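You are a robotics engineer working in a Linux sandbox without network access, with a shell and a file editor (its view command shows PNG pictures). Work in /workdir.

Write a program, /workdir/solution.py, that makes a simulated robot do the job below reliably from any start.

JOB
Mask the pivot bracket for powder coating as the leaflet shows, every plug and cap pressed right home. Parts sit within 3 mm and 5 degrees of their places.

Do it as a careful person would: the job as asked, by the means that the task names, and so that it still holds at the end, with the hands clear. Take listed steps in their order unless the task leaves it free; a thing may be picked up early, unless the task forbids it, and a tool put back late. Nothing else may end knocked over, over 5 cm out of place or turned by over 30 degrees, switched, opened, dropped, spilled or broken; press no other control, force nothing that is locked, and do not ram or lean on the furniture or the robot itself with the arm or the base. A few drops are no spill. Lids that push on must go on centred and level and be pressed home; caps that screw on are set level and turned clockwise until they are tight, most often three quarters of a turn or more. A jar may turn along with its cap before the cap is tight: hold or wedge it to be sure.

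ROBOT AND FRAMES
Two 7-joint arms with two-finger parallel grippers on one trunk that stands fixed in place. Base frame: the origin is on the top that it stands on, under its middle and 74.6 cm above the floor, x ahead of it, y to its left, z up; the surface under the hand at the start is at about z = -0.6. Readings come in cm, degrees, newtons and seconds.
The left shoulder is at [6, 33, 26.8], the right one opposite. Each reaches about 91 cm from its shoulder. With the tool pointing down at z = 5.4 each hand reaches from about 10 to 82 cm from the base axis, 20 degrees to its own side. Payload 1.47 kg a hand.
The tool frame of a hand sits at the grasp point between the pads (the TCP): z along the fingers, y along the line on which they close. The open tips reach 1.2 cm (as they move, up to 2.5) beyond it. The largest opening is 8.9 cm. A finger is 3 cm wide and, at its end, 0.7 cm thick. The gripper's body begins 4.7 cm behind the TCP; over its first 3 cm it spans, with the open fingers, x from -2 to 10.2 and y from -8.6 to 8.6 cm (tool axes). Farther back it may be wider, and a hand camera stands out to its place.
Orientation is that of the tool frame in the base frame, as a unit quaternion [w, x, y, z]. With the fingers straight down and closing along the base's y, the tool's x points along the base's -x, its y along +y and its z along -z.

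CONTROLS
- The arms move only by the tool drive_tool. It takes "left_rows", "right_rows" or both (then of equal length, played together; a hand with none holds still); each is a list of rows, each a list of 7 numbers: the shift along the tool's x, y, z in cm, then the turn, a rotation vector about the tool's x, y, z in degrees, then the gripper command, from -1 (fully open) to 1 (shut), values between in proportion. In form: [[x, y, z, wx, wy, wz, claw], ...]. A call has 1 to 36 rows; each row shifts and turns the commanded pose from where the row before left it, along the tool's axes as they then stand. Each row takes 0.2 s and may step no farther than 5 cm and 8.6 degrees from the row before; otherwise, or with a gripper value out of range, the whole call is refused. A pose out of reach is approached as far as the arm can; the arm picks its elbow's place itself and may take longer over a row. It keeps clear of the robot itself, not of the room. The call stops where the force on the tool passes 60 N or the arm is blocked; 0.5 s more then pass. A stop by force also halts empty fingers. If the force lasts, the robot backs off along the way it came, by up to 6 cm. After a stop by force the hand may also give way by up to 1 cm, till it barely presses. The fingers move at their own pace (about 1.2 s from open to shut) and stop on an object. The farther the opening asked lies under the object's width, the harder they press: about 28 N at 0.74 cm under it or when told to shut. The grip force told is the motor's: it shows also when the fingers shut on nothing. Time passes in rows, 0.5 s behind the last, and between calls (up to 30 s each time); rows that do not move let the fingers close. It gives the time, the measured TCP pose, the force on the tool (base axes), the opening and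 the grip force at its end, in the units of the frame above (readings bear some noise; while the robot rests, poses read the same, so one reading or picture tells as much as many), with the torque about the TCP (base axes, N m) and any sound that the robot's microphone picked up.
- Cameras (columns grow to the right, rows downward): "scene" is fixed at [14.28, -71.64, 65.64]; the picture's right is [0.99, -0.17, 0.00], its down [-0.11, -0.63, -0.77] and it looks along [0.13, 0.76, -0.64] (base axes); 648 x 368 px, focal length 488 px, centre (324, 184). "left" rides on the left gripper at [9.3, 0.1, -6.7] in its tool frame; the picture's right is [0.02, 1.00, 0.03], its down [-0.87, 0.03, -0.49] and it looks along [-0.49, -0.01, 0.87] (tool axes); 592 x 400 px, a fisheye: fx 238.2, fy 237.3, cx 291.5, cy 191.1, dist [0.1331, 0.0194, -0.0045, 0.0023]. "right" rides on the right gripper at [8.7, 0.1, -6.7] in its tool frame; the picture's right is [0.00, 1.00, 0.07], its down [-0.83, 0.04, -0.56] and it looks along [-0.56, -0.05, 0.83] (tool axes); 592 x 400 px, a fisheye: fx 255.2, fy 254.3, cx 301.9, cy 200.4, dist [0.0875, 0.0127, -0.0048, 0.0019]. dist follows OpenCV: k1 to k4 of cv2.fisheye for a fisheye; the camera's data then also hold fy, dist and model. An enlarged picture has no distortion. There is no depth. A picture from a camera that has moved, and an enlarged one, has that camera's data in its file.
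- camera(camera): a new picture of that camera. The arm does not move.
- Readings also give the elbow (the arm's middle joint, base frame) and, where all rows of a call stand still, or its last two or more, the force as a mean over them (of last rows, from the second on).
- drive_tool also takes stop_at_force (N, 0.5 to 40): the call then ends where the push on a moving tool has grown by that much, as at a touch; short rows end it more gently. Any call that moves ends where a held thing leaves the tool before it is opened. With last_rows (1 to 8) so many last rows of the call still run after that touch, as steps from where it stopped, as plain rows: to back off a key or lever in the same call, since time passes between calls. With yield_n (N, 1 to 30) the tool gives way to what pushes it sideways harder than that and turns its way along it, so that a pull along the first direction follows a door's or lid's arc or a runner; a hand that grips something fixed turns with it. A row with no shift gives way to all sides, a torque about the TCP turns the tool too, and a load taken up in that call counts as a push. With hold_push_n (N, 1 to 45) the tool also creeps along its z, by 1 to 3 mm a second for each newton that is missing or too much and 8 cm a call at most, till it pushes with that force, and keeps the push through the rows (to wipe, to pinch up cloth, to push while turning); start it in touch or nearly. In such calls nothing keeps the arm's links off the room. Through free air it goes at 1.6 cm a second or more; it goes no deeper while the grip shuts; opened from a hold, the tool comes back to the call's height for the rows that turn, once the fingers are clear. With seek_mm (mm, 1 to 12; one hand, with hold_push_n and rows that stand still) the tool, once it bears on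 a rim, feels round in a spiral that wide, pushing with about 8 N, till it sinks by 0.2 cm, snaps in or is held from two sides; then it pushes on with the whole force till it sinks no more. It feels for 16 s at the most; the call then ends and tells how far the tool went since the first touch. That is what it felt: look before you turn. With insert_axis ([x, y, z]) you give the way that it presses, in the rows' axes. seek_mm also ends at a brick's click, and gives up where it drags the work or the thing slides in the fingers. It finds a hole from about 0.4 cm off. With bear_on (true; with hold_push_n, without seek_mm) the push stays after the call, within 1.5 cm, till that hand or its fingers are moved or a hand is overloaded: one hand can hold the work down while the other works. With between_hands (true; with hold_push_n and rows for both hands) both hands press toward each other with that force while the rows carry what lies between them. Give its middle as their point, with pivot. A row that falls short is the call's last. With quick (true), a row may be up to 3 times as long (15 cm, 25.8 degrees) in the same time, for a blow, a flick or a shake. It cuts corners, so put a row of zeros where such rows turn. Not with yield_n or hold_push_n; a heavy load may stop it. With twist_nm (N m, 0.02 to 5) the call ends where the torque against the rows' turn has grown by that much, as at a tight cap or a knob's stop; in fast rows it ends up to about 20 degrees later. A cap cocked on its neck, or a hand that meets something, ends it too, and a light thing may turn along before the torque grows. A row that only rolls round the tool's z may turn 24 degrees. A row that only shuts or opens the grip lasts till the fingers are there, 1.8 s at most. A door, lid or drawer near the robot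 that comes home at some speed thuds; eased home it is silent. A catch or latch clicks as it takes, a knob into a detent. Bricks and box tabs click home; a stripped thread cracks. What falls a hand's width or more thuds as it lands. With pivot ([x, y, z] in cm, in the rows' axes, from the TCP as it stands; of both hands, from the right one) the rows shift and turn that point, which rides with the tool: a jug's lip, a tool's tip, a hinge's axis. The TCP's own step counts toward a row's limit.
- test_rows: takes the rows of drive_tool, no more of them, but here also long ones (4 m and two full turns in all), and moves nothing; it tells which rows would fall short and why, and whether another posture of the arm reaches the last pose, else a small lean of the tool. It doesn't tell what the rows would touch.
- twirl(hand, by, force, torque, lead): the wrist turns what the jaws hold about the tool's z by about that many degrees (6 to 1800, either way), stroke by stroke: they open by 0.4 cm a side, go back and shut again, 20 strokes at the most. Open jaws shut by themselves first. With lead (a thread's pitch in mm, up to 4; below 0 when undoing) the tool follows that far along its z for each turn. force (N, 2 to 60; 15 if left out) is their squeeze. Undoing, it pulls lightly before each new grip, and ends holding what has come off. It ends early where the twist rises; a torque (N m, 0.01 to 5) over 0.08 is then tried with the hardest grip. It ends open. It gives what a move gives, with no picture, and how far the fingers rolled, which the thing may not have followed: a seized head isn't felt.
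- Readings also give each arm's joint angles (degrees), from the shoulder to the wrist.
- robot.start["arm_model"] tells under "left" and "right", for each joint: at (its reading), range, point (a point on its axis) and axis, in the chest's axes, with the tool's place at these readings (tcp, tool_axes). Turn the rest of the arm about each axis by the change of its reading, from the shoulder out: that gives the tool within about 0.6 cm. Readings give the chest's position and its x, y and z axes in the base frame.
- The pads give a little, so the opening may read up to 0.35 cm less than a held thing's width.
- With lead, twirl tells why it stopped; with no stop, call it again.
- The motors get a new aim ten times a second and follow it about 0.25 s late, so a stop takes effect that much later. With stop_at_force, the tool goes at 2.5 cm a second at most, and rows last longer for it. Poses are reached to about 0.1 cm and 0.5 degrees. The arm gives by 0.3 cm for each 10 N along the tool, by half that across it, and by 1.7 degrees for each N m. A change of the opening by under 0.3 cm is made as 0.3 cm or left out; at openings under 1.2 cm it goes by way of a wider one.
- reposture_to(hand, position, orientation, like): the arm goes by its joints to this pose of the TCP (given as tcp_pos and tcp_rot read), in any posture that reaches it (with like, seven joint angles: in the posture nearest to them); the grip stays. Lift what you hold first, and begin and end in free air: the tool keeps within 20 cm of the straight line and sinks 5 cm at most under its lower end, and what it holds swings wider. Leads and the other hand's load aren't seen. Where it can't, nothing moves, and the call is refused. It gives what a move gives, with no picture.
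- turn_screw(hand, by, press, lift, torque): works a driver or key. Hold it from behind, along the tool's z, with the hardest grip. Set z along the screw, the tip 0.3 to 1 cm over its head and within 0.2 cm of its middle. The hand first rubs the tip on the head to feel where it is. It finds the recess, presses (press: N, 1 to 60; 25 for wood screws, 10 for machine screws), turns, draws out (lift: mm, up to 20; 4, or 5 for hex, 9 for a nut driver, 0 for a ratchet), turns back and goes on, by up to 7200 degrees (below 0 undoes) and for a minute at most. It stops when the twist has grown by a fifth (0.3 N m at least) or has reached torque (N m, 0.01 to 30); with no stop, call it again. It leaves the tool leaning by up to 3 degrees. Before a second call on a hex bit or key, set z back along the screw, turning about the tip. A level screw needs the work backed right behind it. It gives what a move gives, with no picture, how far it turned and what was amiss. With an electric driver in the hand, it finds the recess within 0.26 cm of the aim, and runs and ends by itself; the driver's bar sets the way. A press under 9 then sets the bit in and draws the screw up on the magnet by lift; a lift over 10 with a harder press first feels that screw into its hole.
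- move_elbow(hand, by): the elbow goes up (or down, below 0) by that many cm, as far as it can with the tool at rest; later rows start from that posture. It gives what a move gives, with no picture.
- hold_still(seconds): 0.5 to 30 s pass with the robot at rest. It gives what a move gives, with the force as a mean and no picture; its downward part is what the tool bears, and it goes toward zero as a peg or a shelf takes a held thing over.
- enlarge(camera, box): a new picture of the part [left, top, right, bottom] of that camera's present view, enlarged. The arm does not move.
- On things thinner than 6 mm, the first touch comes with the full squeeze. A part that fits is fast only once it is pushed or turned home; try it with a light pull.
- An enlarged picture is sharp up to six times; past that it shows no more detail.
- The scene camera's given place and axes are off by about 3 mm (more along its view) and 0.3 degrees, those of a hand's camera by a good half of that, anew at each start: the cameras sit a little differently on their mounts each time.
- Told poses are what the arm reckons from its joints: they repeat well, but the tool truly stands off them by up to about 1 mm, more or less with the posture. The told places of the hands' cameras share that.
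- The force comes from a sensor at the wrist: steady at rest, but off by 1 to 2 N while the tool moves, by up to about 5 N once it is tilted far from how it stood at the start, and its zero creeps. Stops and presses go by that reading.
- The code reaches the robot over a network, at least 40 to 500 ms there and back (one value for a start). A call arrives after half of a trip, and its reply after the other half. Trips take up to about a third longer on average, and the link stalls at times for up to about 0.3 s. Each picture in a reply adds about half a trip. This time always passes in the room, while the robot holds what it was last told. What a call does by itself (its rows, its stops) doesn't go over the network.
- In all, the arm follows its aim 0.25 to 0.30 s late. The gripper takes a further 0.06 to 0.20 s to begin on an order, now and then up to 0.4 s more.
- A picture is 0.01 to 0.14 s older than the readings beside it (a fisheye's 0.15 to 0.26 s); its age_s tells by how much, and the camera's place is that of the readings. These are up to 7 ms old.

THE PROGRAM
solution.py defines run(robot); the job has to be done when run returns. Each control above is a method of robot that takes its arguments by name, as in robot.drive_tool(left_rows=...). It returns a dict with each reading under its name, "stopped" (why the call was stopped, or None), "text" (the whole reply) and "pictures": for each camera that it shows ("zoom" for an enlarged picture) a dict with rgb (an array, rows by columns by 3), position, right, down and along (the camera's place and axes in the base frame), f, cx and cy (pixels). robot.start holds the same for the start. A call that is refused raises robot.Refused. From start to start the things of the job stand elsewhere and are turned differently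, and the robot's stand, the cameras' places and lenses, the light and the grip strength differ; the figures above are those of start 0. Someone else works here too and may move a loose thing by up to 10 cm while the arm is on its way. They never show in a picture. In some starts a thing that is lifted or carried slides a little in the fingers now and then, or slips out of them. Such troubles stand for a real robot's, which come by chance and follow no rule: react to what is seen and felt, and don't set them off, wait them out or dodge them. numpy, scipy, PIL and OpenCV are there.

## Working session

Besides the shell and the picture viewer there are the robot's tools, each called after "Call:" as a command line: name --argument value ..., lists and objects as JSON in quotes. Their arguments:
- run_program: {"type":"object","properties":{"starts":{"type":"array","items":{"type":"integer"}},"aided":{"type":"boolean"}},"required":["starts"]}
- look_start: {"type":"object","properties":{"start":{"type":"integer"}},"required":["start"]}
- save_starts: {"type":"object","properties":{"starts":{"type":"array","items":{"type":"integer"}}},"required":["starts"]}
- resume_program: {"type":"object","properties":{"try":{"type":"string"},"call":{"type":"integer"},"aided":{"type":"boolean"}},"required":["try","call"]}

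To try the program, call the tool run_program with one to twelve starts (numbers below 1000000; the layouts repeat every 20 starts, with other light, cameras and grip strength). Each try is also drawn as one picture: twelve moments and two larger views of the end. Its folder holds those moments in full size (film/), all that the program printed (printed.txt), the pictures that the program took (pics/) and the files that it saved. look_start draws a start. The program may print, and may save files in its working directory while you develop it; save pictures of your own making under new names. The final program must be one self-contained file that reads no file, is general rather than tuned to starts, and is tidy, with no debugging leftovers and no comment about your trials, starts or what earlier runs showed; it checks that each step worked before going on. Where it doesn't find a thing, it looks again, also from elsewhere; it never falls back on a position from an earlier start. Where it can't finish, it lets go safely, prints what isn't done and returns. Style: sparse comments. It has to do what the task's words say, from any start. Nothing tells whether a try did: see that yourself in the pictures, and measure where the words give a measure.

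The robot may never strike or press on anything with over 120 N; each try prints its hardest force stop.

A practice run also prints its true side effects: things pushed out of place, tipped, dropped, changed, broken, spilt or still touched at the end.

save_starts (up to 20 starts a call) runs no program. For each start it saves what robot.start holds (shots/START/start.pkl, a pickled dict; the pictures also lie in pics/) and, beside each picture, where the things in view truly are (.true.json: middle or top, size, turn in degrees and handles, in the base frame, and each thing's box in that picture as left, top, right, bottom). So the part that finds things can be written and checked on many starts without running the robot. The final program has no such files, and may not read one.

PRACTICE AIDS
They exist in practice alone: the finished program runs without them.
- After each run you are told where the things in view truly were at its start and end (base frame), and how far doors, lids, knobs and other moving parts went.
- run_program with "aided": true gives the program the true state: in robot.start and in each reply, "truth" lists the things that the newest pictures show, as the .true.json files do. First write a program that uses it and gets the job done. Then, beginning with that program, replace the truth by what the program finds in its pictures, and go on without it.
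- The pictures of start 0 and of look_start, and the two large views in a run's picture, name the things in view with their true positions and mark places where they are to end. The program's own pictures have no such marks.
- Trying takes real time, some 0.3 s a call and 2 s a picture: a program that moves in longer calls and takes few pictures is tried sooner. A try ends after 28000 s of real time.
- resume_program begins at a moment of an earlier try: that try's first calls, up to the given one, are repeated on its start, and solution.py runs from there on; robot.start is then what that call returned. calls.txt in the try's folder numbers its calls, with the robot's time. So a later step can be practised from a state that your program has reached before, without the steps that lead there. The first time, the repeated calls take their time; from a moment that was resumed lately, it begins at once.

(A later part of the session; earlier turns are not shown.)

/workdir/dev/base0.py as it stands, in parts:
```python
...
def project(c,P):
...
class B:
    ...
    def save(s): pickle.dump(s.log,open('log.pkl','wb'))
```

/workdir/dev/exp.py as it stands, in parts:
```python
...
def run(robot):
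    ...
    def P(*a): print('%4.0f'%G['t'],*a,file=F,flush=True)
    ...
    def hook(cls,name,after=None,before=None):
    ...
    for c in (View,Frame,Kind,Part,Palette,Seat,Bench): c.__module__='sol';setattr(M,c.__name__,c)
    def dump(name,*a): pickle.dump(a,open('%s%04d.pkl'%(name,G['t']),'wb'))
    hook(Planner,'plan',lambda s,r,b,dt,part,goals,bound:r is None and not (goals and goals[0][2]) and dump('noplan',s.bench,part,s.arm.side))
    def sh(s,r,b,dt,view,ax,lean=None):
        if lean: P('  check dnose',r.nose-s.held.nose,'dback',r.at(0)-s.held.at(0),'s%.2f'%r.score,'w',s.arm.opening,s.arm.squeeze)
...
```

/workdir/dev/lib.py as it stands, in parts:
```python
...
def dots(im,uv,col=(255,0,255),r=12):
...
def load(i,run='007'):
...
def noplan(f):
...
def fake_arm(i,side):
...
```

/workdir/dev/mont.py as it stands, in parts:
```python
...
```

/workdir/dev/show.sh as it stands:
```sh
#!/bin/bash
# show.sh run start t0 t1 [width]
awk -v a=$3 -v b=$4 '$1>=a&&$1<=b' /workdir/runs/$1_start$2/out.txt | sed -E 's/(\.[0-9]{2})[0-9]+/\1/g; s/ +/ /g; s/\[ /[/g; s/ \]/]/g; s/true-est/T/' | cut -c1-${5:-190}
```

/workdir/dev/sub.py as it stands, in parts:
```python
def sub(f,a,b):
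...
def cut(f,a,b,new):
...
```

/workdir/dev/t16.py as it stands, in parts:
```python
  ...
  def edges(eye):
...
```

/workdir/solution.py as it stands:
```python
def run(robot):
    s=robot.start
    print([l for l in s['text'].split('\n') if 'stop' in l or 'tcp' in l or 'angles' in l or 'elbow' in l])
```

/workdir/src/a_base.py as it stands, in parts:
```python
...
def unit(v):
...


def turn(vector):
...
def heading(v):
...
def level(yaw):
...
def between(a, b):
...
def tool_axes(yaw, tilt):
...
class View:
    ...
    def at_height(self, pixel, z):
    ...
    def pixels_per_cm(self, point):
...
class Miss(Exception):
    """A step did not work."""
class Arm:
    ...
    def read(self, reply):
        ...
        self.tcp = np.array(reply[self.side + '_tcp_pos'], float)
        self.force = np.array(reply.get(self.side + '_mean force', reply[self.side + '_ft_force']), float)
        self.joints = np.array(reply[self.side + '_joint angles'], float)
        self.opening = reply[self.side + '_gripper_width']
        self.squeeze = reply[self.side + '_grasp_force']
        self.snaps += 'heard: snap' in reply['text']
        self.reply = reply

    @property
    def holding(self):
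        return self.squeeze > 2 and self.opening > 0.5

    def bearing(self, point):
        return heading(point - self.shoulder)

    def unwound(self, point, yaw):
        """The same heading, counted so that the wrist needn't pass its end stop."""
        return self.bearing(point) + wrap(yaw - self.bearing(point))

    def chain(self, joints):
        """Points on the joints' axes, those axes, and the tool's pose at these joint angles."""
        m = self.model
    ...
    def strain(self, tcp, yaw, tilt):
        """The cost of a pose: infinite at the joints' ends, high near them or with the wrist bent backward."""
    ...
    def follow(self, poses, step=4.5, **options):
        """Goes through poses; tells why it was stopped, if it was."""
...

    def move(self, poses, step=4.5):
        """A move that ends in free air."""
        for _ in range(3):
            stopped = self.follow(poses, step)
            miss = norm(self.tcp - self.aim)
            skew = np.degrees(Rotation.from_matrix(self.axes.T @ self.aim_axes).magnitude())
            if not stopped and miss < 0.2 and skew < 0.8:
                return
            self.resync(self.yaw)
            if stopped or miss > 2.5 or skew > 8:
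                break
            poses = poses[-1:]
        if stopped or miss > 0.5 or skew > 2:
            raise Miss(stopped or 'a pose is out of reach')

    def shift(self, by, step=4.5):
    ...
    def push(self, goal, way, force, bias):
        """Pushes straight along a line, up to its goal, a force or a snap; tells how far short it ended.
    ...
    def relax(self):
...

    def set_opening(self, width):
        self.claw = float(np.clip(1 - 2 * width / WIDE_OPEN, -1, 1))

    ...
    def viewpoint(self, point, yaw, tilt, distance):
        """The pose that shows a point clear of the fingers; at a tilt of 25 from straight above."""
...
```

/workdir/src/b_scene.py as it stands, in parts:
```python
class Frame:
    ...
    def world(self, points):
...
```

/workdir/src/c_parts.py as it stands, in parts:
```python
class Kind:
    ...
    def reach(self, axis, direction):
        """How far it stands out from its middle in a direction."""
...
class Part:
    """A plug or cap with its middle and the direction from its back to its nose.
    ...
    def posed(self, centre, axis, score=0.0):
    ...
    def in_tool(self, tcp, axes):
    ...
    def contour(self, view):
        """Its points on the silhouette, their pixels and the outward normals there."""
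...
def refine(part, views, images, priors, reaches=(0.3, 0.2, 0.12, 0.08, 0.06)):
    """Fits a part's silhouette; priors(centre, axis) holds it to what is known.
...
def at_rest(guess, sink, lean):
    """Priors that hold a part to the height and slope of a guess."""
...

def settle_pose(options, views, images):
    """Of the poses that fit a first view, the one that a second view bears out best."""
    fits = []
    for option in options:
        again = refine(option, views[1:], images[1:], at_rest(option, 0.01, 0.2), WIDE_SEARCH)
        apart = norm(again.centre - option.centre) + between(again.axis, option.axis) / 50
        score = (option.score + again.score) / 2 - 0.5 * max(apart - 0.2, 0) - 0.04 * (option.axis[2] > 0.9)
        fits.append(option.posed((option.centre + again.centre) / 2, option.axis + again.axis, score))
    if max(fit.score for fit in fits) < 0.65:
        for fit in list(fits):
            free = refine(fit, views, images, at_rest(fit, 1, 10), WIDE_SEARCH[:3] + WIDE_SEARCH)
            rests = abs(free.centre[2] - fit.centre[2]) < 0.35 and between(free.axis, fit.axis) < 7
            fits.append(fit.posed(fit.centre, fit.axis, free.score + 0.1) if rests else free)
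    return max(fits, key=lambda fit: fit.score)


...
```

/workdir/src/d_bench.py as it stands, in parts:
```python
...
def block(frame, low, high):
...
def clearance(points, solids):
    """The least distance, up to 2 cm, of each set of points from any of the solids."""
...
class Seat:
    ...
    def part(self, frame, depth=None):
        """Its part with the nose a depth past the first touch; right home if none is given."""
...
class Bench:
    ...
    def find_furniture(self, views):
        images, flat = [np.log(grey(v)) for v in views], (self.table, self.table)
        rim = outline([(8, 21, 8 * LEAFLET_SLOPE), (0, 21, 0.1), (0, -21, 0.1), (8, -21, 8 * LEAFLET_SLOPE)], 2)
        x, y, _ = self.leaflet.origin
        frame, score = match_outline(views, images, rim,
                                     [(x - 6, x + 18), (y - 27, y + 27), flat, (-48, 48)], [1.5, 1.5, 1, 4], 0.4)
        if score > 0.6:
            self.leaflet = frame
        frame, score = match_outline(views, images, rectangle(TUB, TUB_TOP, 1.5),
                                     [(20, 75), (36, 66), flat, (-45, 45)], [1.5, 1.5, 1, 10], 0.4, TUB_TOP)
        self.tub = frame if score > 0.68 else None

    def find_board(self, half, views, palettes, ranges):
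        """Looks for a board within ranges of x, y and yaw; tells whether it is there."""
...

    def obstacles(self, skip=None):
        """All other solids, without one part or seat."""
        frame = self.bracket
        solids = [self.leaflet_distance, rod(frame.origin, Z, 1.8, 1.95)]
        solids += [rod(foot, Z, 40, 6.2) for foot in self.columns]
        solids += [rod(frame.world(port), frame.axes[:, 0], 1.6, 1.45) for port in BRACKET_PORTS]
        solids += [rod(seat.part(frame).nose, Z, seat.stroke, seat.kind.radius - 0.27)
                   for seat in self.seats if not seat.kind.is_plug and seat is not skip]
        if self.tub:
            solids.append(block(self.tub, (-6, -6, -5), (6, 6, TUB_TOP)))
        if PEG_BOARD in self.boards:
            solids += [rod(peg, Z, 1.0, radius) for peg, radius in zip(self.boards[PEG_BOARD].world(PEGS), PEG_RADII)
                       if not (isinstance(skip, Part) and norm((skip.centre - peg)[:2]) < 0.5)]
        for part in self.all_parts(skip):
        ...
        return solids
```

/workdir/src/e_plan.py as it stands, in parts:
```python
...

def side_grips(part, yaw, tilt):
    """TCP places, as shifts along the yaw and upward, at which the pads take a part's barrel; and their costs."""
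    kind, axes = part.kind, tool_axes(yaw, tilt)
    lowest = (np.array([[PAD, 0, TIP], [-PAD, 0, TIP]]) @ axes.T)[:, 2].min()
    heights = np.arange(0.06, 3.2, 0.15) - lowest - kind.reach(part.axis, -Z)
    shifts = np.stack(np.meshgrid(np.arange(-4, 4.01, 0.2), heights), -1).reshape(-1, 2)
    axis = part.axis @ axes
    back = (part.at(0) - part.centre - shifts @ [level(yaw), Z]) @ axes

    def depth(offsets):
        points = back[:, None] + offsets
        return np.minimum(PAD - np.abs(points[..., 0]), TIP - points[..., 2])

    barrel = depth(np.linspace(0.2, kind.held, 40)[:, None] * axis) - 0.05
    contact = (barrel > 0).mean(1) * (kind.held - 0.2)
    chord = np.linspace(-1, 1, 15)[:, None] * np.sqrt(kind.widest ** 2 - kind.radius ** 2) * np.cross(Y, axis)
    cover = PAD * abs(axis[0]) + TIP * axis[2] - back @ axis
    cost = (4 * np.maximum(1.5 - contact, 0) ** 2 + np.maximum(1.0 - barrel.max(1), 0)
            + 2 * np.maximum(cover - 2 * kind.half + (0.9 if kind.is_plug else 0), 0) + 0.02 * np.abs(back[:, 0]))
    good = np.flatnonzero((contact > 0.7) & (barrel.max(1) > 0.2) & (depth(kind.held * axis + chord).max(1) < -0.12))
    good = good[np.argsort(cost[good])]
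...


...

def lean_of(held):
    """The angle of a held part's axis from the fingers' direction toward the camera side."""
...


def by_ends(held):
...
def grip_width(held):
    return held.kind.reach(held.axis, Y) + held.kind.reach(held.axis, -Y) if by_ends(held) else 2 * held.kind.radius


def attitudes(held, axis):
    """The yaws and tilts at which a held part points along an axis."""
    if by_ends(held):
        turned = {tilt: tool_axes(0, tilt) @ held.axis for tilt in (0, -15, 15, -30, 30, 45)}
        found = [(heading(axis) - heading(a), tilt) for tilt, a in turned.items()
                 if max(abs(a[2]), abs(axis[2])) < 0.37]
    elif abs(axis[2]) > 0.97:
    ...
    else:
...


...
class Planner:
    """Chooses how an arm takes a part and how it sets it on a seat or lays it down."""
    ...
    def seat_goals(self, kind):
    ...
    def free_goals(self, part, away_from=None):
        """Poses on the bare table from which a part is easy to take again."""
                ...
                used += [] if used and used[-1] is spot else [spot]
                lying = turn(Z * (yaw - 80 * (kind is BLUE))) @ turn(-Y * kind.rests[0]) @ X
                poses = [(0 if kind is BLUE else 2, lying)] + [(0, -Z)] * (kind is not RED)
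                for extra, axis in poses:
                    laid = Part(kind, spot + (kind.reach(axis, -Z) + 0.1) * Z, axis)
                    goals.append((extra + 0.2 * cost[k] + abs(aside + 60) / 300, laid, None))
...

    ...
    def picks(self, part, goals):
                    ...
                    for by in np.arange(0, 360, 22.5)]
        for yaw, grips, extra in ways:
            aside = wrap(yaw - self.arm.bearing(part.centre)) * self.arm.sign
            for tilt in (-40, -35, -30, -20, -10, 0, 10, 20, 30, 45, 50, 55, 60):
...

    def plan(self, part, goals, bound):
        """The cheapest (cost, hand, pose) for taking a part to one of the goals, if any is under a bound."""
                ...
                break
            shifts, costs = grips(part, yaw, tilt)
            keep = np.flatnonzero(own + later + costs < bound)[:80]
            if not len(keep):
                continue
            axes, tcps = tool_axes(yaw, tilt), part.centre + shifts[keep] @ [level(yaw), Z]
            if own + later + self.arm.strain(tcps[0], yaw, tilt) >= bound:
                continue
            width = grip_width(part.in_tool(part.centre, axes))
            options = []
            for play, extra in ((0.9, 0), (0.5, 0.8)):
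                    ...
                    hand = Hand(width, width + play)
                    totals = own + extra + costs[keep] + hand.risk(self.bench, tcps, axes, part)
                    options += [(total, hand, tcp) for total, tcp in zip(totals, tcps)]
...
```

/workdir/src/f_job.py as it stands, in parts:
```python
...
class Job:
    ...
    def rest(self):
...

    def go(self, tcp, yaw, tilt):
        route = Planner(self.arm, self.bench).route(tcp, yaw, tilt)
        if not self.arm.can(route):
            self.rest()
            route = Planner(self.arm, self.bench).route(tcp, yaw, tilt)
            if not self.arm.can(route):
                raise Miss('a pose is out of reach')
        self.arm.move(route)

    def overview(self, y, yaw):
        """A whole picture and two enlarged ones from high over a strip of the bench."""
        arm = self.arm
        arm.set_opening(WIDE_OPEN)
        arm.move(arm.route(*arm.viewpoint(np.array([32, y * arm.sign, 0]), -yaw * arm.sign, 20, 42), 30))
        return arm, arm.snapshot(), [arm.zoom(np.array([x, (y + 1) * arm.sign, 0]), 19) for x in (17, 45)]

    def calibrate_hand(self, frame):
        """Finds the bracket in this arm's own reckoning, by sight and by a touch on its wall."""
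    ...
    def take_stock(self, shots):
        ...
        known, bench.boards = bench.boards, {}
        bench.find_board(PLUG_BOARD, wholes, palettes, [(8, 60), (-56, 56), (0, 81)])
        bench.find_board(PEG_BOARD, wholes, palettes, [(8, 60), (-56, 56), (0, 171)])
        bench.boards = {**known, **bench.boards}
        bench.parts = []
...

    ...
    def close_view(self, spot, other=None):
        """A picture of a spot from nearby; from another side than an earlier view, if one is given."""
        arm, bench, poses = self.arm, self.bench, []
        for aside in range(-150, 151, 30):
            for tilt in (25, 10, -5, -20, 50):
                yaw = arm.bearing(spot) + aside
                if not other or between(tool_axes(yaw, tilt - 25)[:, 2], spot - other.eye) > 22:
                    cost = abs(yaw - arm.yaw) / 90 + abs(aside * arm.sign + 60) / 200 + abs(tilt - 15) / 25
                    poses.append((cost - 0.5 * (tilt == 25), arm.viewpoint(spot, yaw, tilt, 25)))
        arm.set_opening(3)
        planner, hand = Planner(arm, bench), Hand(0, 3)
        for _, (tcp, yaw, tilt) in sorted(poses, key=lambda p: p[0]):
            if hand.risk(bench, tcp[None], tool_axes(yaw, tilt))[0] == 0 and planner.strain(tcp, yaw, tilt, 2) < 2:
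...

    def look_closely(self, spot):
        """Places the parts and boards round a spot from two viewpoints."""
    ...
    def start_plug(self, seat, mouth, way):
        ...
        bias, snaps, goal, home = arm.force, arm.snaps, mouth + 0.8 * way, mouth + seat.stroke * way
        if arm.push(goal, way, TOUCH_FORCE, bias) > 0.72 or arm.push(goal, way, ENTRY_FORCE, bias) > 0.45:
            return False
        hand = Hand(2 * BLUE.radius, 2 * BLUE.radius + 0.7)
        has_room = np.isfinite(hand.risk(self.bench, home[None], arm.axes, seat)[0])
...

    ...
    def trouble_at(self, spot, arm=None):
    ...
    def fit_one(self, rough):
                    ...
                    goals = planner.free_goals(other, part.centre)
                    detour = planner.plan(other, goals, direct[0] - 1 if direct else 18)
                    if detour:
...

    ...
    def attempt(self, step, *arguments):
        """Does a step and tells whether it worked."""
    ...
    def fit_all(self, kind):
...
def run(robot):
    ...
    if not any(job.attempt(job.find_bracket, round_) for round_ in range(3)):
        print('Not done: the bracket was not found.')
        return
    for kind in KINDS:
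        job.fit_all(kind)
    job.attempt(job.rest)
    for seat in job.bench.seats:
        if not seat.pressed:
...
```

```bash
cd /workdir && ls runs/037_start55 runs/037_start55/film | tr '\n' ' '; python3 - <<'E'
from PIL import Image
a=Image.open('/workdir/runs/037_start55/film.png');print(a.size)
b=a.crop((0,600,1280,1000));c=a.crop((240,640,480,820)).resize((720,540),Image.LANCZOS)
m=Image.new('RGB',(1280,940));m.paste(b,(0,0));m.paste(c,(0,400));m.save('/tmp/m.png')
E
grep -h -A12 '"offcuts tub"' shots/15/pics/*.true.json | tr -d ' \n' | cut -c1-400; python3 - <<'E'
import json,glob
S=set()
for f in glob.glob('/workdir/shots/*/pics/*.true.json'):
    for t in json.load(open(f))['things']:
        if 'tub' in t['name']: S.add((int(f.split('/')[3]),str({k:v for k,v in t.items() if k in('centre','size')})))
for s in sorted(S)[:24]: print(*s)
E
```

```text
runs/037_start55: calls.txt film film.png printed.txt solution.py  runs/037_start55/film: 00_823s.png 01_823s.png 02_823s.png 03_823s.png 04_823s.png 05_823s.png 06_844s.png 07_844s.png 08_844s.png 09_844s.png 10_844s.png 11_844s.png (1280, 1000)
16 {'centre': [65.6, 55.2, 4.6], 'size': [11.0, 11.6, 9.7]}
```

View /tmp/m.png

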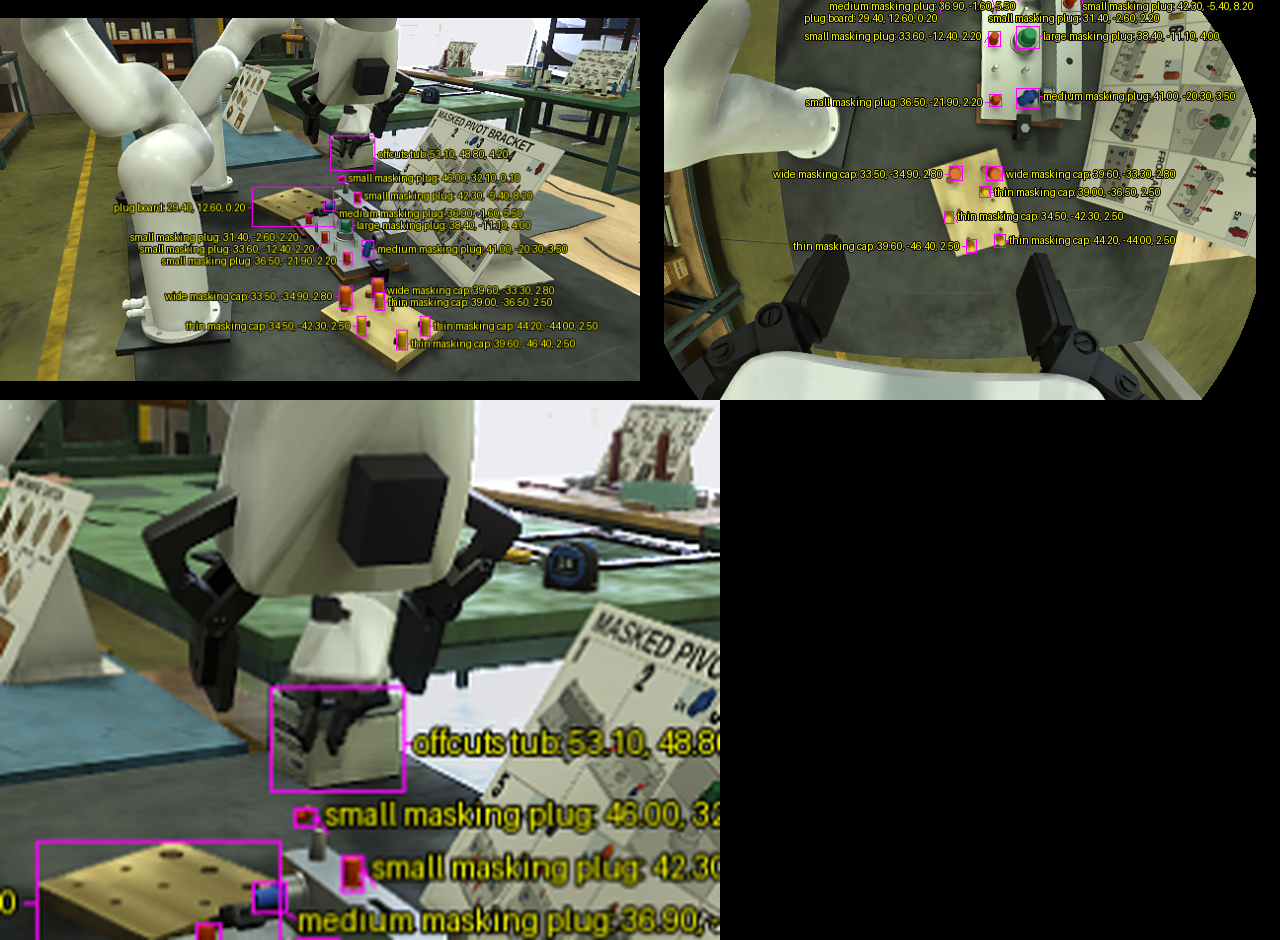

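```bash
cd /workdir && cat dev/sub.py; grep -h -m1 stock runs/02[23]_*/out.txt | sed -E 's/.*>\) <[^>]*>//; s/ +/ /g' | tr '\n' ';'; cat > /tmp/e.py <<'E'
exec(open('/workdir/dev/sub.py').read())
sub(D,"""        self.tub = frame if score > 0.68 else None
""","""        if score > 0.68:
            self.tub = frame
""")
sub(J,"""        bench.find_board(PLUG_BOARD, wholes, palettes, [(8, 60), (-56, 56), (0, 81)])
        bench.find_board(PEG_BOARD, wholes, palettes, [(8, 60), (-56, 56), (0, 171)])
""","""        for half, turns in ((PEG_BOARD, 171), (PLUG_BOARD, 81), (PEG_BOARD, 171)):
            if half not in bench.boards:
                bench.find_board(half, wholes, palettes, [(8, 60), (-56, 56), (0, turns)])
""")
sub(J,"""        print('Not done: the bracket was not found.')
        return
""","""        print('Not done: the bracket was not found.')
        return
    for round_ in (1, 0):
        if len(job.bench.boards) < 2 or not job.bench.tub:
            job.attempt(job.survey, round_)
""")
sub(A,"""    def move(self, poses, step=4.5):
        \"\"\"A move that ends in free air.\"\"\"
        for _ in range(3):
            stopped = self.follow(poses, step)
""","""    def move(self, poses, step=4.5, **options):
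        \"\"\"A move that ends in free air.\"\"\"
        for _ in range(3):
            stopped = self.follow(poses, step, **options)
""")
sub(J,"""    def go(self, tcp, yaw, tilt):
        route = Planner(self.arm, self.bench).route(tcp, yaw, tilt)
        if not self.arm.can(route):
            self.rest()
            route = Planner(self.arm, self.bench).route(tcp, yaw, tilt)
            if not self.arm.can(route):
                raise Miss('a pose is out of reach')
        self.arm.move(route)
""","""    def go(self, tcp, yaw, tilt):
        \"\"\"Goes over everything to a pose; low over the bench it comes down slowly and stops at a touch.\"\"\"
        arm = self.arm
        route = Planner(arm, self.bench).route(tcp, yaw, tilt)
        if not arm.can(route):
            self.rest()
            route = Planner(arm, self.bench).route(tcp, yaw, tilt)
            if not arm.can(route):
                raise Miss('a pose is out of reach')
        over, yaw, _ = route[-2]
        descent = min(over[2], self.bench.table + 15) - tcp[2]
        if descent > 0.5:
            arm.move(route[:-1] + [(tcp + descent * Z, yaw, tilt)])
            arm.move(route[-1:], 1, stop_at_force=12)
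        else:
            arm.move(route)
""")
sub(A,"""    def set_opening(self, width):""","""    def tug(self, way, bias):
        \"\"\"Pulls lightly; tells whether the held thing is fast.\"\"\"
        self.relax()
        start = self.tcp
        for _ in range(8):
            self.follow([(self.aim + 0.12 * way, self.yaw, self.tilt)])
            if (bias - self.force) @ way > 1.4:
                return True
            if (self.tcp - start) @ way > 0.3:
                break
        return False

    def set_opening(self, width):""")
sub(J,"""        if arm.push(goal, way, TOUCH_FORCE, bias) > 0.72 or arm.push(goal, way, ENTRY_FORCE, bias) > 0.45:
            return False
""","""        touch = arm.push(goal, way, TOUCH_FORCE, bias)
        if touch > 0.7:
            return False
        short = arm.push(goal, way, ENTRY_FORCE, bias)
        if arm.snaps == snaps and (touch > 0.55 or short > 0.2 or seat.tries > 1):
            # A plug that slides back in the fingers feels like one that goes in, but it resists no pull.
            if short > 0.45 or not arm.tug(-way, bias):
                self.held.centre -= self.held.axis * np.clip(touch - short, 0, 0.4)
                return False
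            arm.push(goal, way, ENTRY_FORCE, bias)
""")
E
python3 /tmp/e.py
cat > dev/resume.py <<'E'


import pickle
def run(robot):
    robot.start['pictures']={h:robot.camera(camera=h)['pictures'][h] for h in ('left','right')}
    job = Job(robot)
    job.arm.shift(6*Z)
    ts=Job.take_stock
    def take(self,shots):
        s=self.bench.seats[0];s.filled=s.pressed=s.snapped=True;ts(self,shots)
    Job.take_stock=take
    job.attempt(job.find_bracket, 0)
    job.fit_all(BLUE)
    job.attempt(job.rest)
E
python3 - <<'E'
s=open('/workdir/dev/exp.py').read()
if 'close' not in s.split('def dump')[1]:
    s=s.replace("    def sh(s,r","""    def cv(s,r,b,dt,spot,other=None):
        if other is not None and s.trouble_at(spot)>1: dump('close',[other,r],s.palettes[s.arm],spot,s.arm.side)
    hook(Job,'close_view',cv)
    hook(Arm,'tug',lambda s,r,b,dt,way,bias:P('  tug',r,'%.1f'%((bias-s.force)@way)))
    def sh(s,r""")
    open('/workdir/dev/exp.py','w').write(s)
E
cat src/*.py dev/resume.py dev/exp.py > solution.py
```

```text
def sub(f,a,b):
    s=open(f).read(); assert s.count(a)==1,(f,a,s.count(a)); open(f,'w').write(s.replace(a,b))
A,B,C,D,E,J=['src/'+n+'.py' for n in 'a_base b_scene c_parts d_bench e_plan f_job'.split()];EXP='dev/exp.py'
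def cut(f,a,b,new):
    s=open(f).read();i=s.index(a);j=s.index(b,i) if b else len(s);open(f,'w').write(s[:i]+new+s[j:])
 None [2, 1, 5, 5, 2] 11s; None [2, 1, 5, 4, 2] 11s; <F [57.78 53.81 -0.43] -16.9> [2, 1, 5, 5, 2] 12s; <F [67.44 47.06 -0.62] -8.1> [2, 1, 5, 5, 2] 13s; <F [59.84 51.47 -0.03] 31.2> [2, 1, 5, 4, 2] 11s; <F [52.16 48.09 -0.79] 18.8> [3, 1, 5, 4, 2] 12s; <F [62. 57.84 -0.59] -13.1> [2, 1, 5, 4, 2] 14s; <F [64.62 45.94 -0.14] -23.1> [2, 1, 5, 4, 2] 13s; <F [64.91 50.72 -0.4 ] -35.6> [2, 1, 5, 4, 2] 13s; <F [72.69 45.09 -0.14] -18.1> [2, 1, 5, 6, 2] 12s; <F [63.69 38.25 -0.2 ] -14.4> [2, 1, 5, 5, 2] 13s; None [2, 1, 5, 5, 2] 14s; <F [73.62 38.16 -0.83] 11.9> [2, 1, 5, 5, 1] 12s; <F [55.72 49.97 -0.79] -13.1> [2, 1, 5, 4, 2] 11s; <F [52.06 54.56 -0.19] 16.2> [2, 1, 5, 4, 2] 13s; <F [38.09 50.91 -0.72] 33.1> [2, 1, 5, 4, 2] 13s;
```

Call:
resume_program --try "024_start55" --call 171 --aided true

```text
start 55: the program ran to its end; ended at 577 s after 291 calls; force stops 0; side effects: none; picture: runs/038_start55/film.png
truly, at the start (base frame, cm): medium masking plug middle [33.9, 15.7, 1.6], turned 108.0 degrees; medium masking plug middle [37.0, 11.1, 1.6], turned 82.0 degrees; large masking plug middle [44.0, 25.6, 1.0], turned 27.0 degrees; small masking plug middle [26.3, 17.2, 1.6], turned -105.0 degrees; small masking plug middle [29.4, 12.6, 1.6], turned -29.0 degrees; small masking plug middle [32.5, 8.0, 1.6], turned 167.0 degrees; small masking plug middle [20.8, 29.5, 0.1], turned 147.0 degrees; small masking plug middle [24.8, 9.5, 1.6], turned 174.0 degrees; thin masking cap middle [39.0, -36.5, 2.5], turned 50.0 degrees; thin masking cap middle [44.2, -44.0, 2.5], turned -175.0 degrees; thin masking cap middle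 [34.5, -42.3, 2.5], turned 171.0 degrees; thin masking cap middle [39.6, -46.4, 2.5], turned 4.0 degrees; wide masking cap middle [39.6, -33.3, 2.8], turned 59.0 degrees; wide masking cap middle [33.5, -34.9, 2.8], turned -77.0 degrees; plug board middle [29.4, 12.6, 0.2], turned -56.0 degrees; peg board middle [38.5, -39.4, 0.7], turned -57.0 degrees
truly, at the end (base frame, cm): medium masking plug middle [41.0, -20.3, 3.5], turned 144.0 degrees; medium masking plug middle [36.9, -1.6, 5.5], turned 110.0 degrees; large masking plug middle [44.0, 25.6, 1.0], turned 27.0 degrees; small masking plug middle [26.3, 17.2, 1.6], turned -105.0 degrees; small masking plug middle [29.4, 12.6, 1.6], turned -29.0 degrees; small masking plug middle [32.5, 8.0, 1.6], turned 167.0 degrees; small masking plug middle [20.8, 29.5, 0.1], turned 147.0 degrees; small masking plug middle [24.8, 9.5, 1.6], turned 174.0 degrees; thin masking cap middle [39.0, -36.5, 2.5], turned 50.0 degrees; thin masking cap middle [44.2, -44.0, 2.5], turned -175.0 degrees; thin masking cap middle [34.5, -42.3, 2.5], turned 171.0 degrees; thin masking cap middle [39.6, -46.4, 2.5], turned 4.0 degrees; wide masking cap middle [39.6, -33.3, 2.8], turned 59.0 degrees; wide masking cap middle [33.5, -34.9, 2.8], turned -77.0 degrees; peg board middle [38.5, -39.4, 0.7], turned -57.0 degrees; offcuts tub middle [51.7, 48.0, 4.3], turned -71.0 degrees
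```

```bash
cd /workdir && dev/show.sh 038 55 0 9999 170 | grep -v looked
```

```text
 240 cal <F [38.37 -11.14 1.64] 14.6> [0.1 -0.05 0.01 0.01 -0.12 -0.09]
 283 cal <F [38.43 -11.16 1.65] 14.6> [0.02 0.06 -0.18 0.01 -0.01 0.1]
 283 stock (<F [38.44 -39.4 -0.75] 302.8> <F [29.4 12.46 -0.75] 34.1>) <F [54.3 -12.58 -0.75] 6.2> <F [52.25 48.09 -0.75] 18.1> [1, 1, 5, 4, 2] 12s
 283 FIT <medium plug [41.13 -20. 2.74] tilt 101 h 53 s0.72>
 299 plan seat <medium plug [41.11 -20.35 3.24] tilt 145 h 46 s0.63> T [-0.11 0.05 0.26] tilt 146 -> None 2s
 299 plan free <medium plug [41.11 -20.35 3.24] tilt 145 h 46 s0.63> T [-0.11 0.05 0.26] tilt 146 -> None 2s
 299 MISS in fit_one : the part cannot be taken from here | [38.1 -19.64 18.3] 170.29 -5 [-7. -27.5 29.7 148.7 13.9 52. -158.] 3.0 0.1 ['fit_one']
 312 FIT <medium plug [41.11 -20.35 3.24] tilt 145 h 46 s0.63>
 315 plan seat <medium plug [41.34 -20.34 3.86] tilt 30 h -130 s0.42> T [-0.34 0.04 -0.36] tilt 146 -> None 3s
 315 plan free <medium plug [41.34 -20.34 3.86] tilt 30 h -130 s0.42> T [-0.34 0.04 -0.36] tilt 146 -> (11.41 <H 2.8 3.7> ([39.62 -19.79 5.01] 162.35 -20)) 4s
 330 MISS in pick : the part has moved | [39.64 -19.77 9.96] 162.34 -20 [-15.6 -20. 45.6 162.2 -1.3 18.3 -131.4] 3.69 0.0 ['pick']
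 336 FIT <medium plug [41.34 -20.34 3.86] tilt 30 h -130 s0.42>
 344 plan seat <medium plug [40.79 -20.47 2.89] tilt 70 h 52 s0.54> T [0.21 0.17 0.61] tilt 146 -> None 3s
 344 plan free <medium plug [40.79 -20.47 2.89] tilt 70 h 52 s0.54> T [0.21 0.17 0.61] tilt 146 -> None 3s
 344 MISS in fit_one : the part cannot be taken from here | [39.76 -22.75 19.72] -116.47 -5 [49.4 43.7 19.3 60.4 -17.5 81.1 -49.2] 3.0 0.0 ['fit_one']
 361 FIT <medium plug [36.35 2.41 2.73] tilt 101 h -120 s0.41>
 366 MISS in fit_one : the part is no longer there | [35.39 -0.34 18.52] -105.22 -5 [44.1 0.1 6.3 123.6 -4.8 59.3 -52.1] 3.0 0.1 ['fit_one']
 374 FIT <medium plug [40.79 -20.47 2.89] tilt 70 h 52 s0.54>
 380 plan seat <medium plug [40.9 -20.31 3.13] tilt 145 h 46 s0.66> T [0.1 0.01 0.37] tilt 146 -> None 2s
 380 plan free <medium plug [40.9 -20.31 3.13] tilt 145 h 46 s0.66> T [0.1 0.01 0.37] tilt 146 -> None 2s
 380 MISS in fit_one : the part cannot be taken from here | [39.16 -22.92 18.62] -116.95 -5 [49.8 43.7 18.9 62.1 -16.9 79.6 -49.2] 3.0 0.1 ['fit_one']
 393 FIT <medium plug [36.74 6.09 0.49] tilt 70 h 130 s0.41>
 397 MISS in fit_one : the part is no longer there | [35.92 3.41 16.34] -101.20 -5 [37. -2.7 9.4 130.6 -4.5 54.8 -51.9] 3.0 0.0 ['fit_one']
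 407 FIT <medium plug [40.9 -20.31 3.13] tilt 145 h 46 s0.66>
 413 plan seat <medium plug [41.05 -20.32 3.57] tilt 148 h 47 s0.50> T [-0.05 0.02 -0.07] tilt 146 -> None 3s
 413 plan free <medium plug [41.05 -20.32 3.57] tilt 148 h 47 s0.50> T [-0.05 0.02 -0.07] tilt 146 -> (10.52 <H 2.8 3.7> ([39.36 -19.7 4.8] 339.88 30)) 2s
 430 MISS in pick : the fingers met something | [39.36 -19.62 6.94] -20.22 29.82 [-42. -30.1 88. 165.4 28.3 4.8 40.8] 3.72 0.3 ['pick']
 440 SURVEY 0
 453 stock (<F [38.33 -39.4 -0.76] 302.9> <F [29.45 12.49 -0.76] 34.0>) <F [54.3 -12.58 -0.76] 6.2> <F [52.25 48.09 -0.75] 18.1> [1, 1, 6, 4, 1] 9s
 453 SURVEY 1
 493 stock (<F [38.55 -39.52 -0.75] 302.9> <F [29.46 12.6 -0.75] 34.0>) <F [54.39 -12.58 -0.75] 5.8> <F [51.97 48. -0.75] 16.9> [1, 1, 5, 4, 2] 13s
 493 SURVEY 2
 523 stock (<F [38.34 -39.39 -0.76] 302.9> <F [29.45 12.49 -0.76] 34.0>) <F [54.3 -12.49 -0.76] 6.2> <F [51.97 48. -0.75] 16.9> [1, 1, 6, 4, 1] 9s
 523 SURVEY 3
 559 stock (<F [38.62 -39.48 -0.75] 122.9> <F [29.46 12.52 -0.75] 33.8>) <F [54.39 -12.58 -0.75] 6.2> <F [51.97 47.91 -0.75] 16.9> [1, 1, 5, 4, 2] 13s
 577 END 1 (<F [38.37 -11.14 1.64] 14.6> <F [38.43 -11.16 1.65] 14.6>) cpu 104 elbow 39.98
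```

```bash
cd /workdir && cat > dev/close.py <<'E'
exec(open('/workdir/dev/lib.py').read())
K={k.name:k for k in KINDS};ims=[]
for f in sys.argv[1:]:
    views,pal,spot,side=pickle.load(open(f,'rb'));b=pal.bench
    for q in b.parts+[s.local for s in b.seats]+b.seats: q.kind=K[q.kind.name]
    j=Job.__new__(Job);j.bench=b;j.arm=type('A',(),{'snapshot':lambda s:views[0]})();j.palettes={j.arm:pal};it=iter(views);j.close_view=lambda *a:next(it)
    t=time.time();j.look_closely(spot)
    near=[p for p in b.parts if norm(p.centre-spot)<5]
    print(f[-12:],'%.1fs'%(time.time()-t),*[f"<{p.kind.name} {p.centre} tilt {between(p.axis,-Z):.0f} h {heading(p.axis):.0f} s{p.score:.2f}>" for p in near])
    for v in views:
        im=v.rgb.copy()
        for p in near: dots(im,p.contour(v)[1],r=8)
        c=v.project(spot);r=int(4*v.pixels_per_cm(spot))
        ims.append(cv2.resize(cv2.getRectSubPix(im,(2*r,2*r),tuple(c.astype(float))),(260,260),interpolation=cv2.INTER_AREA))
ims+=[ims[0]*0]*(-len(ims)%6)
cv2.imwrite('/tmp/m.png',np.vstack([np.hstack(ims[i:i+6]) for i in range(0,len(ims),6)])[...,::-1])
E
cp runs/038_start55/close*.pkl keep/; python3 dev/close.py keep/close*.pkl; grep "^ 430" -B2 runs/038_start55/out.txt | cut -c1-150 | head -3
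```

```text
lose0315.pkl 1.0s <medium plug [ 41.34 -20.34   3.86] tilt 30 h -130 s0.42>
lose0344.pkl 1.0s <medium plug [ 40.79 -20.47   2.89] tilt 70 h 52 s0.54>
lose0379.pkl 0.9s <medium plug [ 40.9  -20.31   3.13] tilt 145 h 46 s0.66>
lose0413.pkl 1.5s <medium plug [ 41.05 -20.32   3.57] tilt 148 h 47 s0.50>
 413  plan seat <medium plug [ 41.05 -20.32   3.57] tilt 148 h 47 s0.50> true-est [-0.05  0.02 -0.07] tilt 146 -> None 3s
 413  plan free <medium plug [ 41.05 -20.32   3.57] tilt 148 h 47 s0.50> true-est [-0.05  0.02 -0.07] tilt 146 -> (10.52 <H 2.8 3.7> ([ 39.36 -19.7   
 430 MISS in pick : the fingers met something | [ 39.36 -19.62   6.94] -20.222259183480336 29.824839762027718 [-42.  -30.1  88.  165.4  28.3   4.8  40
```

View /tmp/m.png

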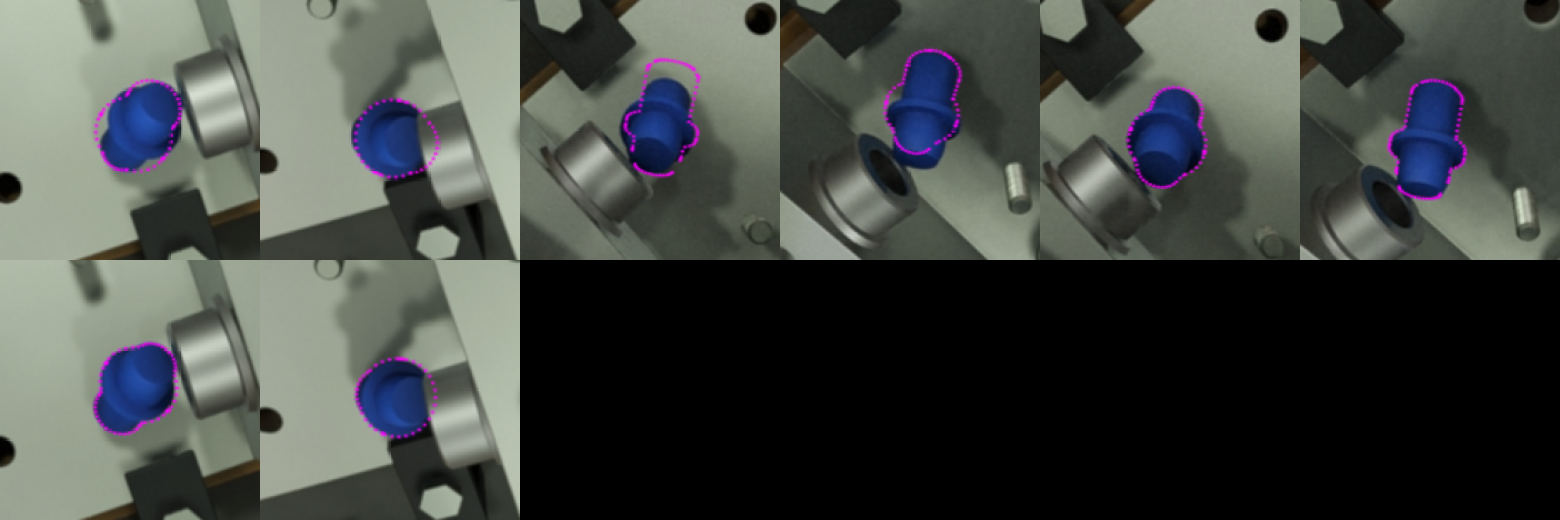

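```bash
cd /workdir && cat > /tmp/e.py <<'E'
exec(open('/workdir/dev/sub.py').read())
sub(C,"""def settle_pose(options, views, images):""","""def leaning_poses(guess, views, images):
    \"\"\"Fits of a part that stands on the same floor as a guess, but leans on something.\"\"\"
    kind = guess.kind
    floor = guess.centre[2] - kind.reach(guess.axis, -Z) + SHANK * guess.sunk
    pixel = views[0].project(guess.centre)

    def priors(centre, axis):
        return np.append((centre - guess.centre) / 2, (centre[2] - kind.reach(axis, -Z) - floor) / 0.02)

    for by in range(0, 360, 60 if guess.upright else 180):
        for rise in (Z, -Z):
            axis = unit(level(heading(guess.axis) + by) + rise)
            start = Part(kind, views[0].at_height(pixel, floor + kind.reach(axis, -Z)), axis)
            yield refine(start, views, images, priors, WIDE_SEARCH[:3] + WIDE_SEARCH)


def settle_pose(options, views, images):""")
sub(C,"""    if max(fit.score for fit in fits) < 0.65:
        for fit in list(fits):
            free = refine(fit, views, images, at_rest(fit, 1, 10), WIDE_SEARCH[:3] + WIDE_SEARCH)
            rests = abs(free.centre[2] - fit.centre[2]) < 0.35 and between(free.axis, fit.axis) < 7
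            fits.append(fit.posed(fit.centre, fit.axis, free.score + 0.1) if rests else free)
    return max(fits, key=lambda fit: fit.score)
""","""    best = max(fits, key=lambda fit: fit.score)
    if best.score < 0.65:
        for fit in list(fits):
            free = refine(fit, views, images, at_rest(fit, 1, 10), WIDE_SEARCH[:3] + WIDE_SEARCH)
            rests = abs(free.centre[2] - fit.centre[2]) < 0.35 and between(free.axis, fit.axis) < 7
            fits.append(fit.posed(fit.centre, fit.axis, free.score + 0.1) if rests else free)
        if max(fit.score for fit in fits) < 0.7:
            fits += [fit for fit in leaning_poses(best, views, images) if between(fit.axis, best.axis) > 12]
    return max(fits, key=lambda fit: fit.score)
""")
sub(J,"""        arm, bench, poses = self.arm, self.bench, []
        for aside in range(-150, 151, 30):
            for tilt in (25, 10, -5, -20, 50):
                yaw = arm.bearing(spot) + aside
                if not other or between(tool_axes(yaw, tilt - 25)[:, 2], spot - other.eye) > 22:
                    cost = abs(yaw - arm.yaw) / 90 + abs(aside * arm.sign + 60) / 200 + abs(tilt - 15) / 25
                    poses.append((cost - 0.5 * (tilt == 25), arm.viewpoint(spot, yaw, tilt, 25)))
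""","""        arm, bench, poses = self.arm, self.bench, []
        for aside in range(-150, 151, 30):
            for tilt in (25, 10, -5, -20, 50):
                yaw = arm.bearing(spot) + aside
                sight = tool_axes(yaw, tilt - 25)[:, 2]
                if not other or between(sight, spot - other.eye) > 22:
                    cost = abs(yaw - arm.yaw) / 90 + abs(aside * arm.sign + 60) / 200 + abs(tilt - 15) / 25
                    cost += bench.cover(spot, sight) - 0.5 * (tilt == 25)
                    poses.append((cost, arm.viewpoint(spot, yaw, tilt, 25)))
""")
sub(D,"""    def obstacles(self, skip=None):
        \"\"\"All other solids, without one part or seat.\"\"\"
        frame = self.bracket
        solids = [self.leaflet_distance, rod(frame.origin, Z, 1.8, 1.95)]
        solids += [rod(foot, Z, 40, 6.2) for foot in self.columns]
        solids += [rod(frame.world(port), frame.axes[:, 0], 1.6, 1.45) for port in BRACKET_PORTS]
""","""    def ports(self):
        return [rod(self.bracket.world(port), self.bracket.axes[:, 0], 1.6, 1.45) for port in BRACKET_PORTS]

    def cover(self, spot, sight):
        \"\"\"How far the bracket's wall and ports reach over a part at a spot, seen along a line of sight.\"\"\"
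        solids = self.ports() + [block(self.bracket, *BRACKET_BOXES[2])]
        return 2 - clearance(spot - np.arange(2, 9, 0.5)[:, None] * sight, solids)

    def obstacles(self, skip=None):
        \"\"\"All other solids, without one part or seat.\"\"\"
        frame = self.bracket
        solids = [self.leaflet_distance, rod(frame.origin, Z, 1.8, 1.95)] + self.ports()
        solids += [rod(foot, Z, 40, 6.2) for foot in self.columns]
""")
sub(E,"""def side_grips(part, yaw, tilt):
    \"\"\"TCP places, as shifts along the yaw and upward, at which the pads take a part's barrel; and their costs.\"\"\"
    kind, axes = part.kind, tool_axes(yaw, tilt)
    lowest = (np.array([[PAD, 0, TIP], [-PAD, 0, TIP]]) @ axes.T)[:, 2].min()
    heights = np.arange(0.06, 3.2, 0.15) - lowest - kind.reach(part.axis, -Z)
    shifts = np.stack(np.meshgrid(np.arange(-4, 4.01, 0.2), heights), -1).reshape(-1, 2)
    axis = part.axis @ axes
    back = (part.at(0) - part.centre - shifts @ [level(yaw), Z]) @ axes

    def depth(offsets):
        points = back[:, None] + offsets
        return np.minimum(PAD - np.abs(points[..., 0]), TIP - points[..., 2])

    barrel = depth(np.linspace(0.2, kind.held, 40)[:, None] * axis) - 0.05
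    contact = (barrel > 0).mean(1) * (kind.held - 0.2)
    chord = np.linspace(-1, 1, 15)[:, None] * np.sqrt(kind.widest ** 2 - kind.radius ** 2) * np.cross(Y, axis)
""","""def pad_depth(points):
    \"\"\"How far points in the tool's frame lie inside the pads' edges.\"\"\"
    return np.minimum(PAD - np.abs(points[..., 0]), TIP - points[..., 2])


def grip_places(part, yaw, tilt, gaps, spacing):
    \"\"\"TCP places round a part, with the fingertips at these gaps over its floor.\"\"\"
    lowest = (np.array([[PAD, 0, TIP], [-PAD, 0, TIP]]) @ tool_axes(yaw, tilt).T)[:, 2].min()
    heights = np.array(gaps) - lowest - part.kind.reach(part.axis, -Z)
    shifts = np.stack(np.meshgrid(np.arange(-4, 4.01, spacing), heights), -1).reshape(-1, 2)
    return part.centre + shifts @ [level(yaw), Z]


def side_grips(part, yaw, tilt):
    \"\"\"TCP places and the cost of taking a part by its barrel from each; infinite where the pads don't hold it.\"\"\"
    kind, axes = part.kind, tool_axes(yaw, tilt)
    tcps = grip_places(part, yaw, tilt, np.arange(0.06, 3.2, 0.15), 0.2)
    axis, back = part.axis @ axes, (part.at(0) - tcps) @ axes
    barrel = pad_depth(back[:, None] + np.linspace(0.2, kind.held, 40)[:, None] * axis) - 0.05
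    contact = (barrel > 0).mean(1) * (kind.held - 0.2)
    chord = np.linspace(-1, 1, 15)[:, None] * np.sqrt(kind.widest ** 2 - kind.radius ** 2) * np.cross(Y, axis)
    flange = pad_depth(back[:, None] + kind.held * axis + chord).max(1)
""")
cut(E,"    good = np.flatnonzero((contact > 0.7)","def lean_of",'''    return tcps, np.where((contact > 0.7) & (barrel.max(1) > 0.2) & (flange < -0.12), cost, np.inf)


def end_grips(part, yaw, tilt):
    """Likewise for taking a lying part by its two ends, squarely or askew."""
    tcps = grip_places(part, yaw, tilt, [0.06], 0.2)
    middle = (part.centre - tcps) @ tool_axes(yaw, tilt)
    depth = pad_depth(middle)
    return tcps, np.where(depth > 0.3, 2 * np.maximum(0.8 - depth, 0) + 0.1 * np.abs(middle[:, 0]), np.inf)


def flange_grips(part, yaw, tilt):
    """Likewise for taking it across its flange, which is only good for moving it."""
    tcps = grip_places(part, yaw, tilt, np.arange(0.06, 3.2, 0.25), 0.4)
    depth = pad_depth((part.flange - tcps) @ tool_axes(yaw, tilt))
    return tcps, np.where((depth > 0.15) & (depth < 1.1), 3 * np.maximum(0.8 - depth, 0), np.inf)


''')
sub(E,"""    return held.kind.reach(held.axis, Y) + held.kind.reach(held.axis, -Y) if by_ends(held) else 2 * held.kind.radius
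""","""    if by_ends(held):
        return held.kind.reach(held.axis, Y) + held.kind.reach(held.axis, -Y)
    return 2 * (held.kind.widest if pad_depth(held.flange) > 0.15 else held.kind.radius)
""")
sub(C,"""    @property
    def upright(self):""","""    @property
    def flange(self):
        return self.at(self.kind.held + 0.13)

    @property
    def upright(self):""")
sub(E,"""        for yaw, grips, extra in ways:
            aside""","""        ways += [(yaw, flange_grips, 12) for yaw, _, _ in ways if abs(level(yaw + 90) @ part.axis) < 0.29]
        for yaw, grips, extra in ways:
            aside""")
sub(E,"""            shifts, costs = grips(part, yaw, tilt)
            keep = np.flatnonzero(own + later + costs < bound)[:80]
            if not len(keep):
                continue
            axes, tcps = tool_axes(yaw, tilt), part.centre + shifts[keep] @ [level(yaw), Z]
            if own + later + self.arm.strain(tcps[0], yaw, tilt) >= bound:
                continue
            width = grip_width(part.in_tool(part.centre, axes))
""","""            tcps, costs = grips(part, yaw, tilt)
            keep = np.argsort(costs)[:min(np.sum(own + later + costs < bound), 80)]
            axes, tcps, costs = tool_axes(yaw, tilt), tcps[keep], costs[keep]
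            if not len(keep) or own + later + self.arm.strain(tcps[0], yaw, tilt) >= bound:
                continue
            width = grip_width(part.in_tool(tcps[0], axes))
""")
sub(E,"own + extra + costs[keep] + hand.risk","own + extra + costs + hand.risk")
sub(E,"""                lying = turn(Z * (yaw - 80 * (kind is BLUE))) @ turn(-Y * kind.rests[0]) @ X
                poses = [(0 if kind is BLUE else 2, lying)] + [(0, -Z)] * (kind is not RED)
                for extra, axis in poses:
""","""                lying = [turn(Z * (yaw - 80 * (kind is BLUE))) @ turn(-Y * rise) @ X for rise in kind.rests]
                poses = [(0, lying[0])] if kind is BLUE else list(zip((2, 4), lying))
                for extra, axis in poses + [(0, -Z)] * (kind is not RED):
""")
sub(J,"direct[0] - 1 if direct else 18)","direct[0] - 1 if direct else 24)")
E
python3 /tmp/e.py; python3 dev/close.py keep/close*.pkl; cp runs/038_start55/noplan*.pkl keep/; cat > dev/np.py <<'E'
exec(open('/workdir/dev/lib.py').read())
b,p,side=noplan(glob.glob('keep/noplan*.pkl')[0])
def show(p):
    for side in ('left','right'):
        a=fake_arm(15,side);pl=Planner(a,b);t=time.time()
        r0=pl.plan(p,pl.seat_goals(p.kind),12)
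        r=pl.plan(p,pl.free_goals(p,p.centre),24)
        print(p.kind.name,side,r0 and round(r0[0],1),r and (round(r[0],1),round(r[1].width,1),round(r[1].opening,1),r[2][0]-p.centre,r[2][1:]),'%.0fs'%(time.time()-t))
p.centre=np.array([41,-20.3,3.5]);p.axis=level(46)*np.sin(np.radians(34))+Z*np.cos(np.radians(34));show(p)
b.parts.remove(p)
for k in KINDS:
    q=Part(k,[25,-10,b.table+k.half],Z);b.parts.append(q);show(q);b.parts.pop()
E
python3 dev/np.py
```

```text
lose0315.pkl 1.5s <medium plug [ 41.34 -20.34   3.86] tilt 30 h -130 s0.42>
lose0344.pkl 1.4s <medium plug [ 40.79 -20.47   2.89] tilt 70 h 52 s0.54>
lose0379.pkl 1.4s <medium plug [ 40.9  -20.31   3.13] tilt 145 h 46 s0.66>
lose0413.pkl 2.4s <medium plug [ 41.05 -20.32   3.57] tilt 148 h 47 s0.50>
medium plug left None (np.float64(10.3), np.float64(2.6), np.float64(3.1), array([-2.2 , -0.04,  1.25]), (np.float64(361.0), 30)) 5s
medium plug right None (np.float64(10.9), np.float64(2.9), np.float64(3.4), array([-1.67,  0.66,  1.25]), (np.float64(158.5), -30)) 6s
medium plug left None (np.float64(19.6), np.float64(2.3), np.float64(3.2), array([0.41, 1.55, 1.59]), (255, 55)) 14s
medium plug right None (np.float64(19.4), np.float64(2.3), np.float64(3.2), array([0.41, 1.55, 1.59]), (255, 55)) 13s
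large plug left None (np.float64(17.6), np.float64(3.0), np.float64(3.9), array([-0.85, -0.85,  1.49]), (225, -20)) 2s
large plug right None None 16s
small plug left None None 14s
small plug right None None 13s
thin cap left None None 17s
thin cap right None None 14s
wide cap left None (np.float64(17.9), np.float64(2.1), np.float64(3.0), array([0.52, 1.93, 1.86]), (255, 55)) 13s
wide cap right None None 17s
```

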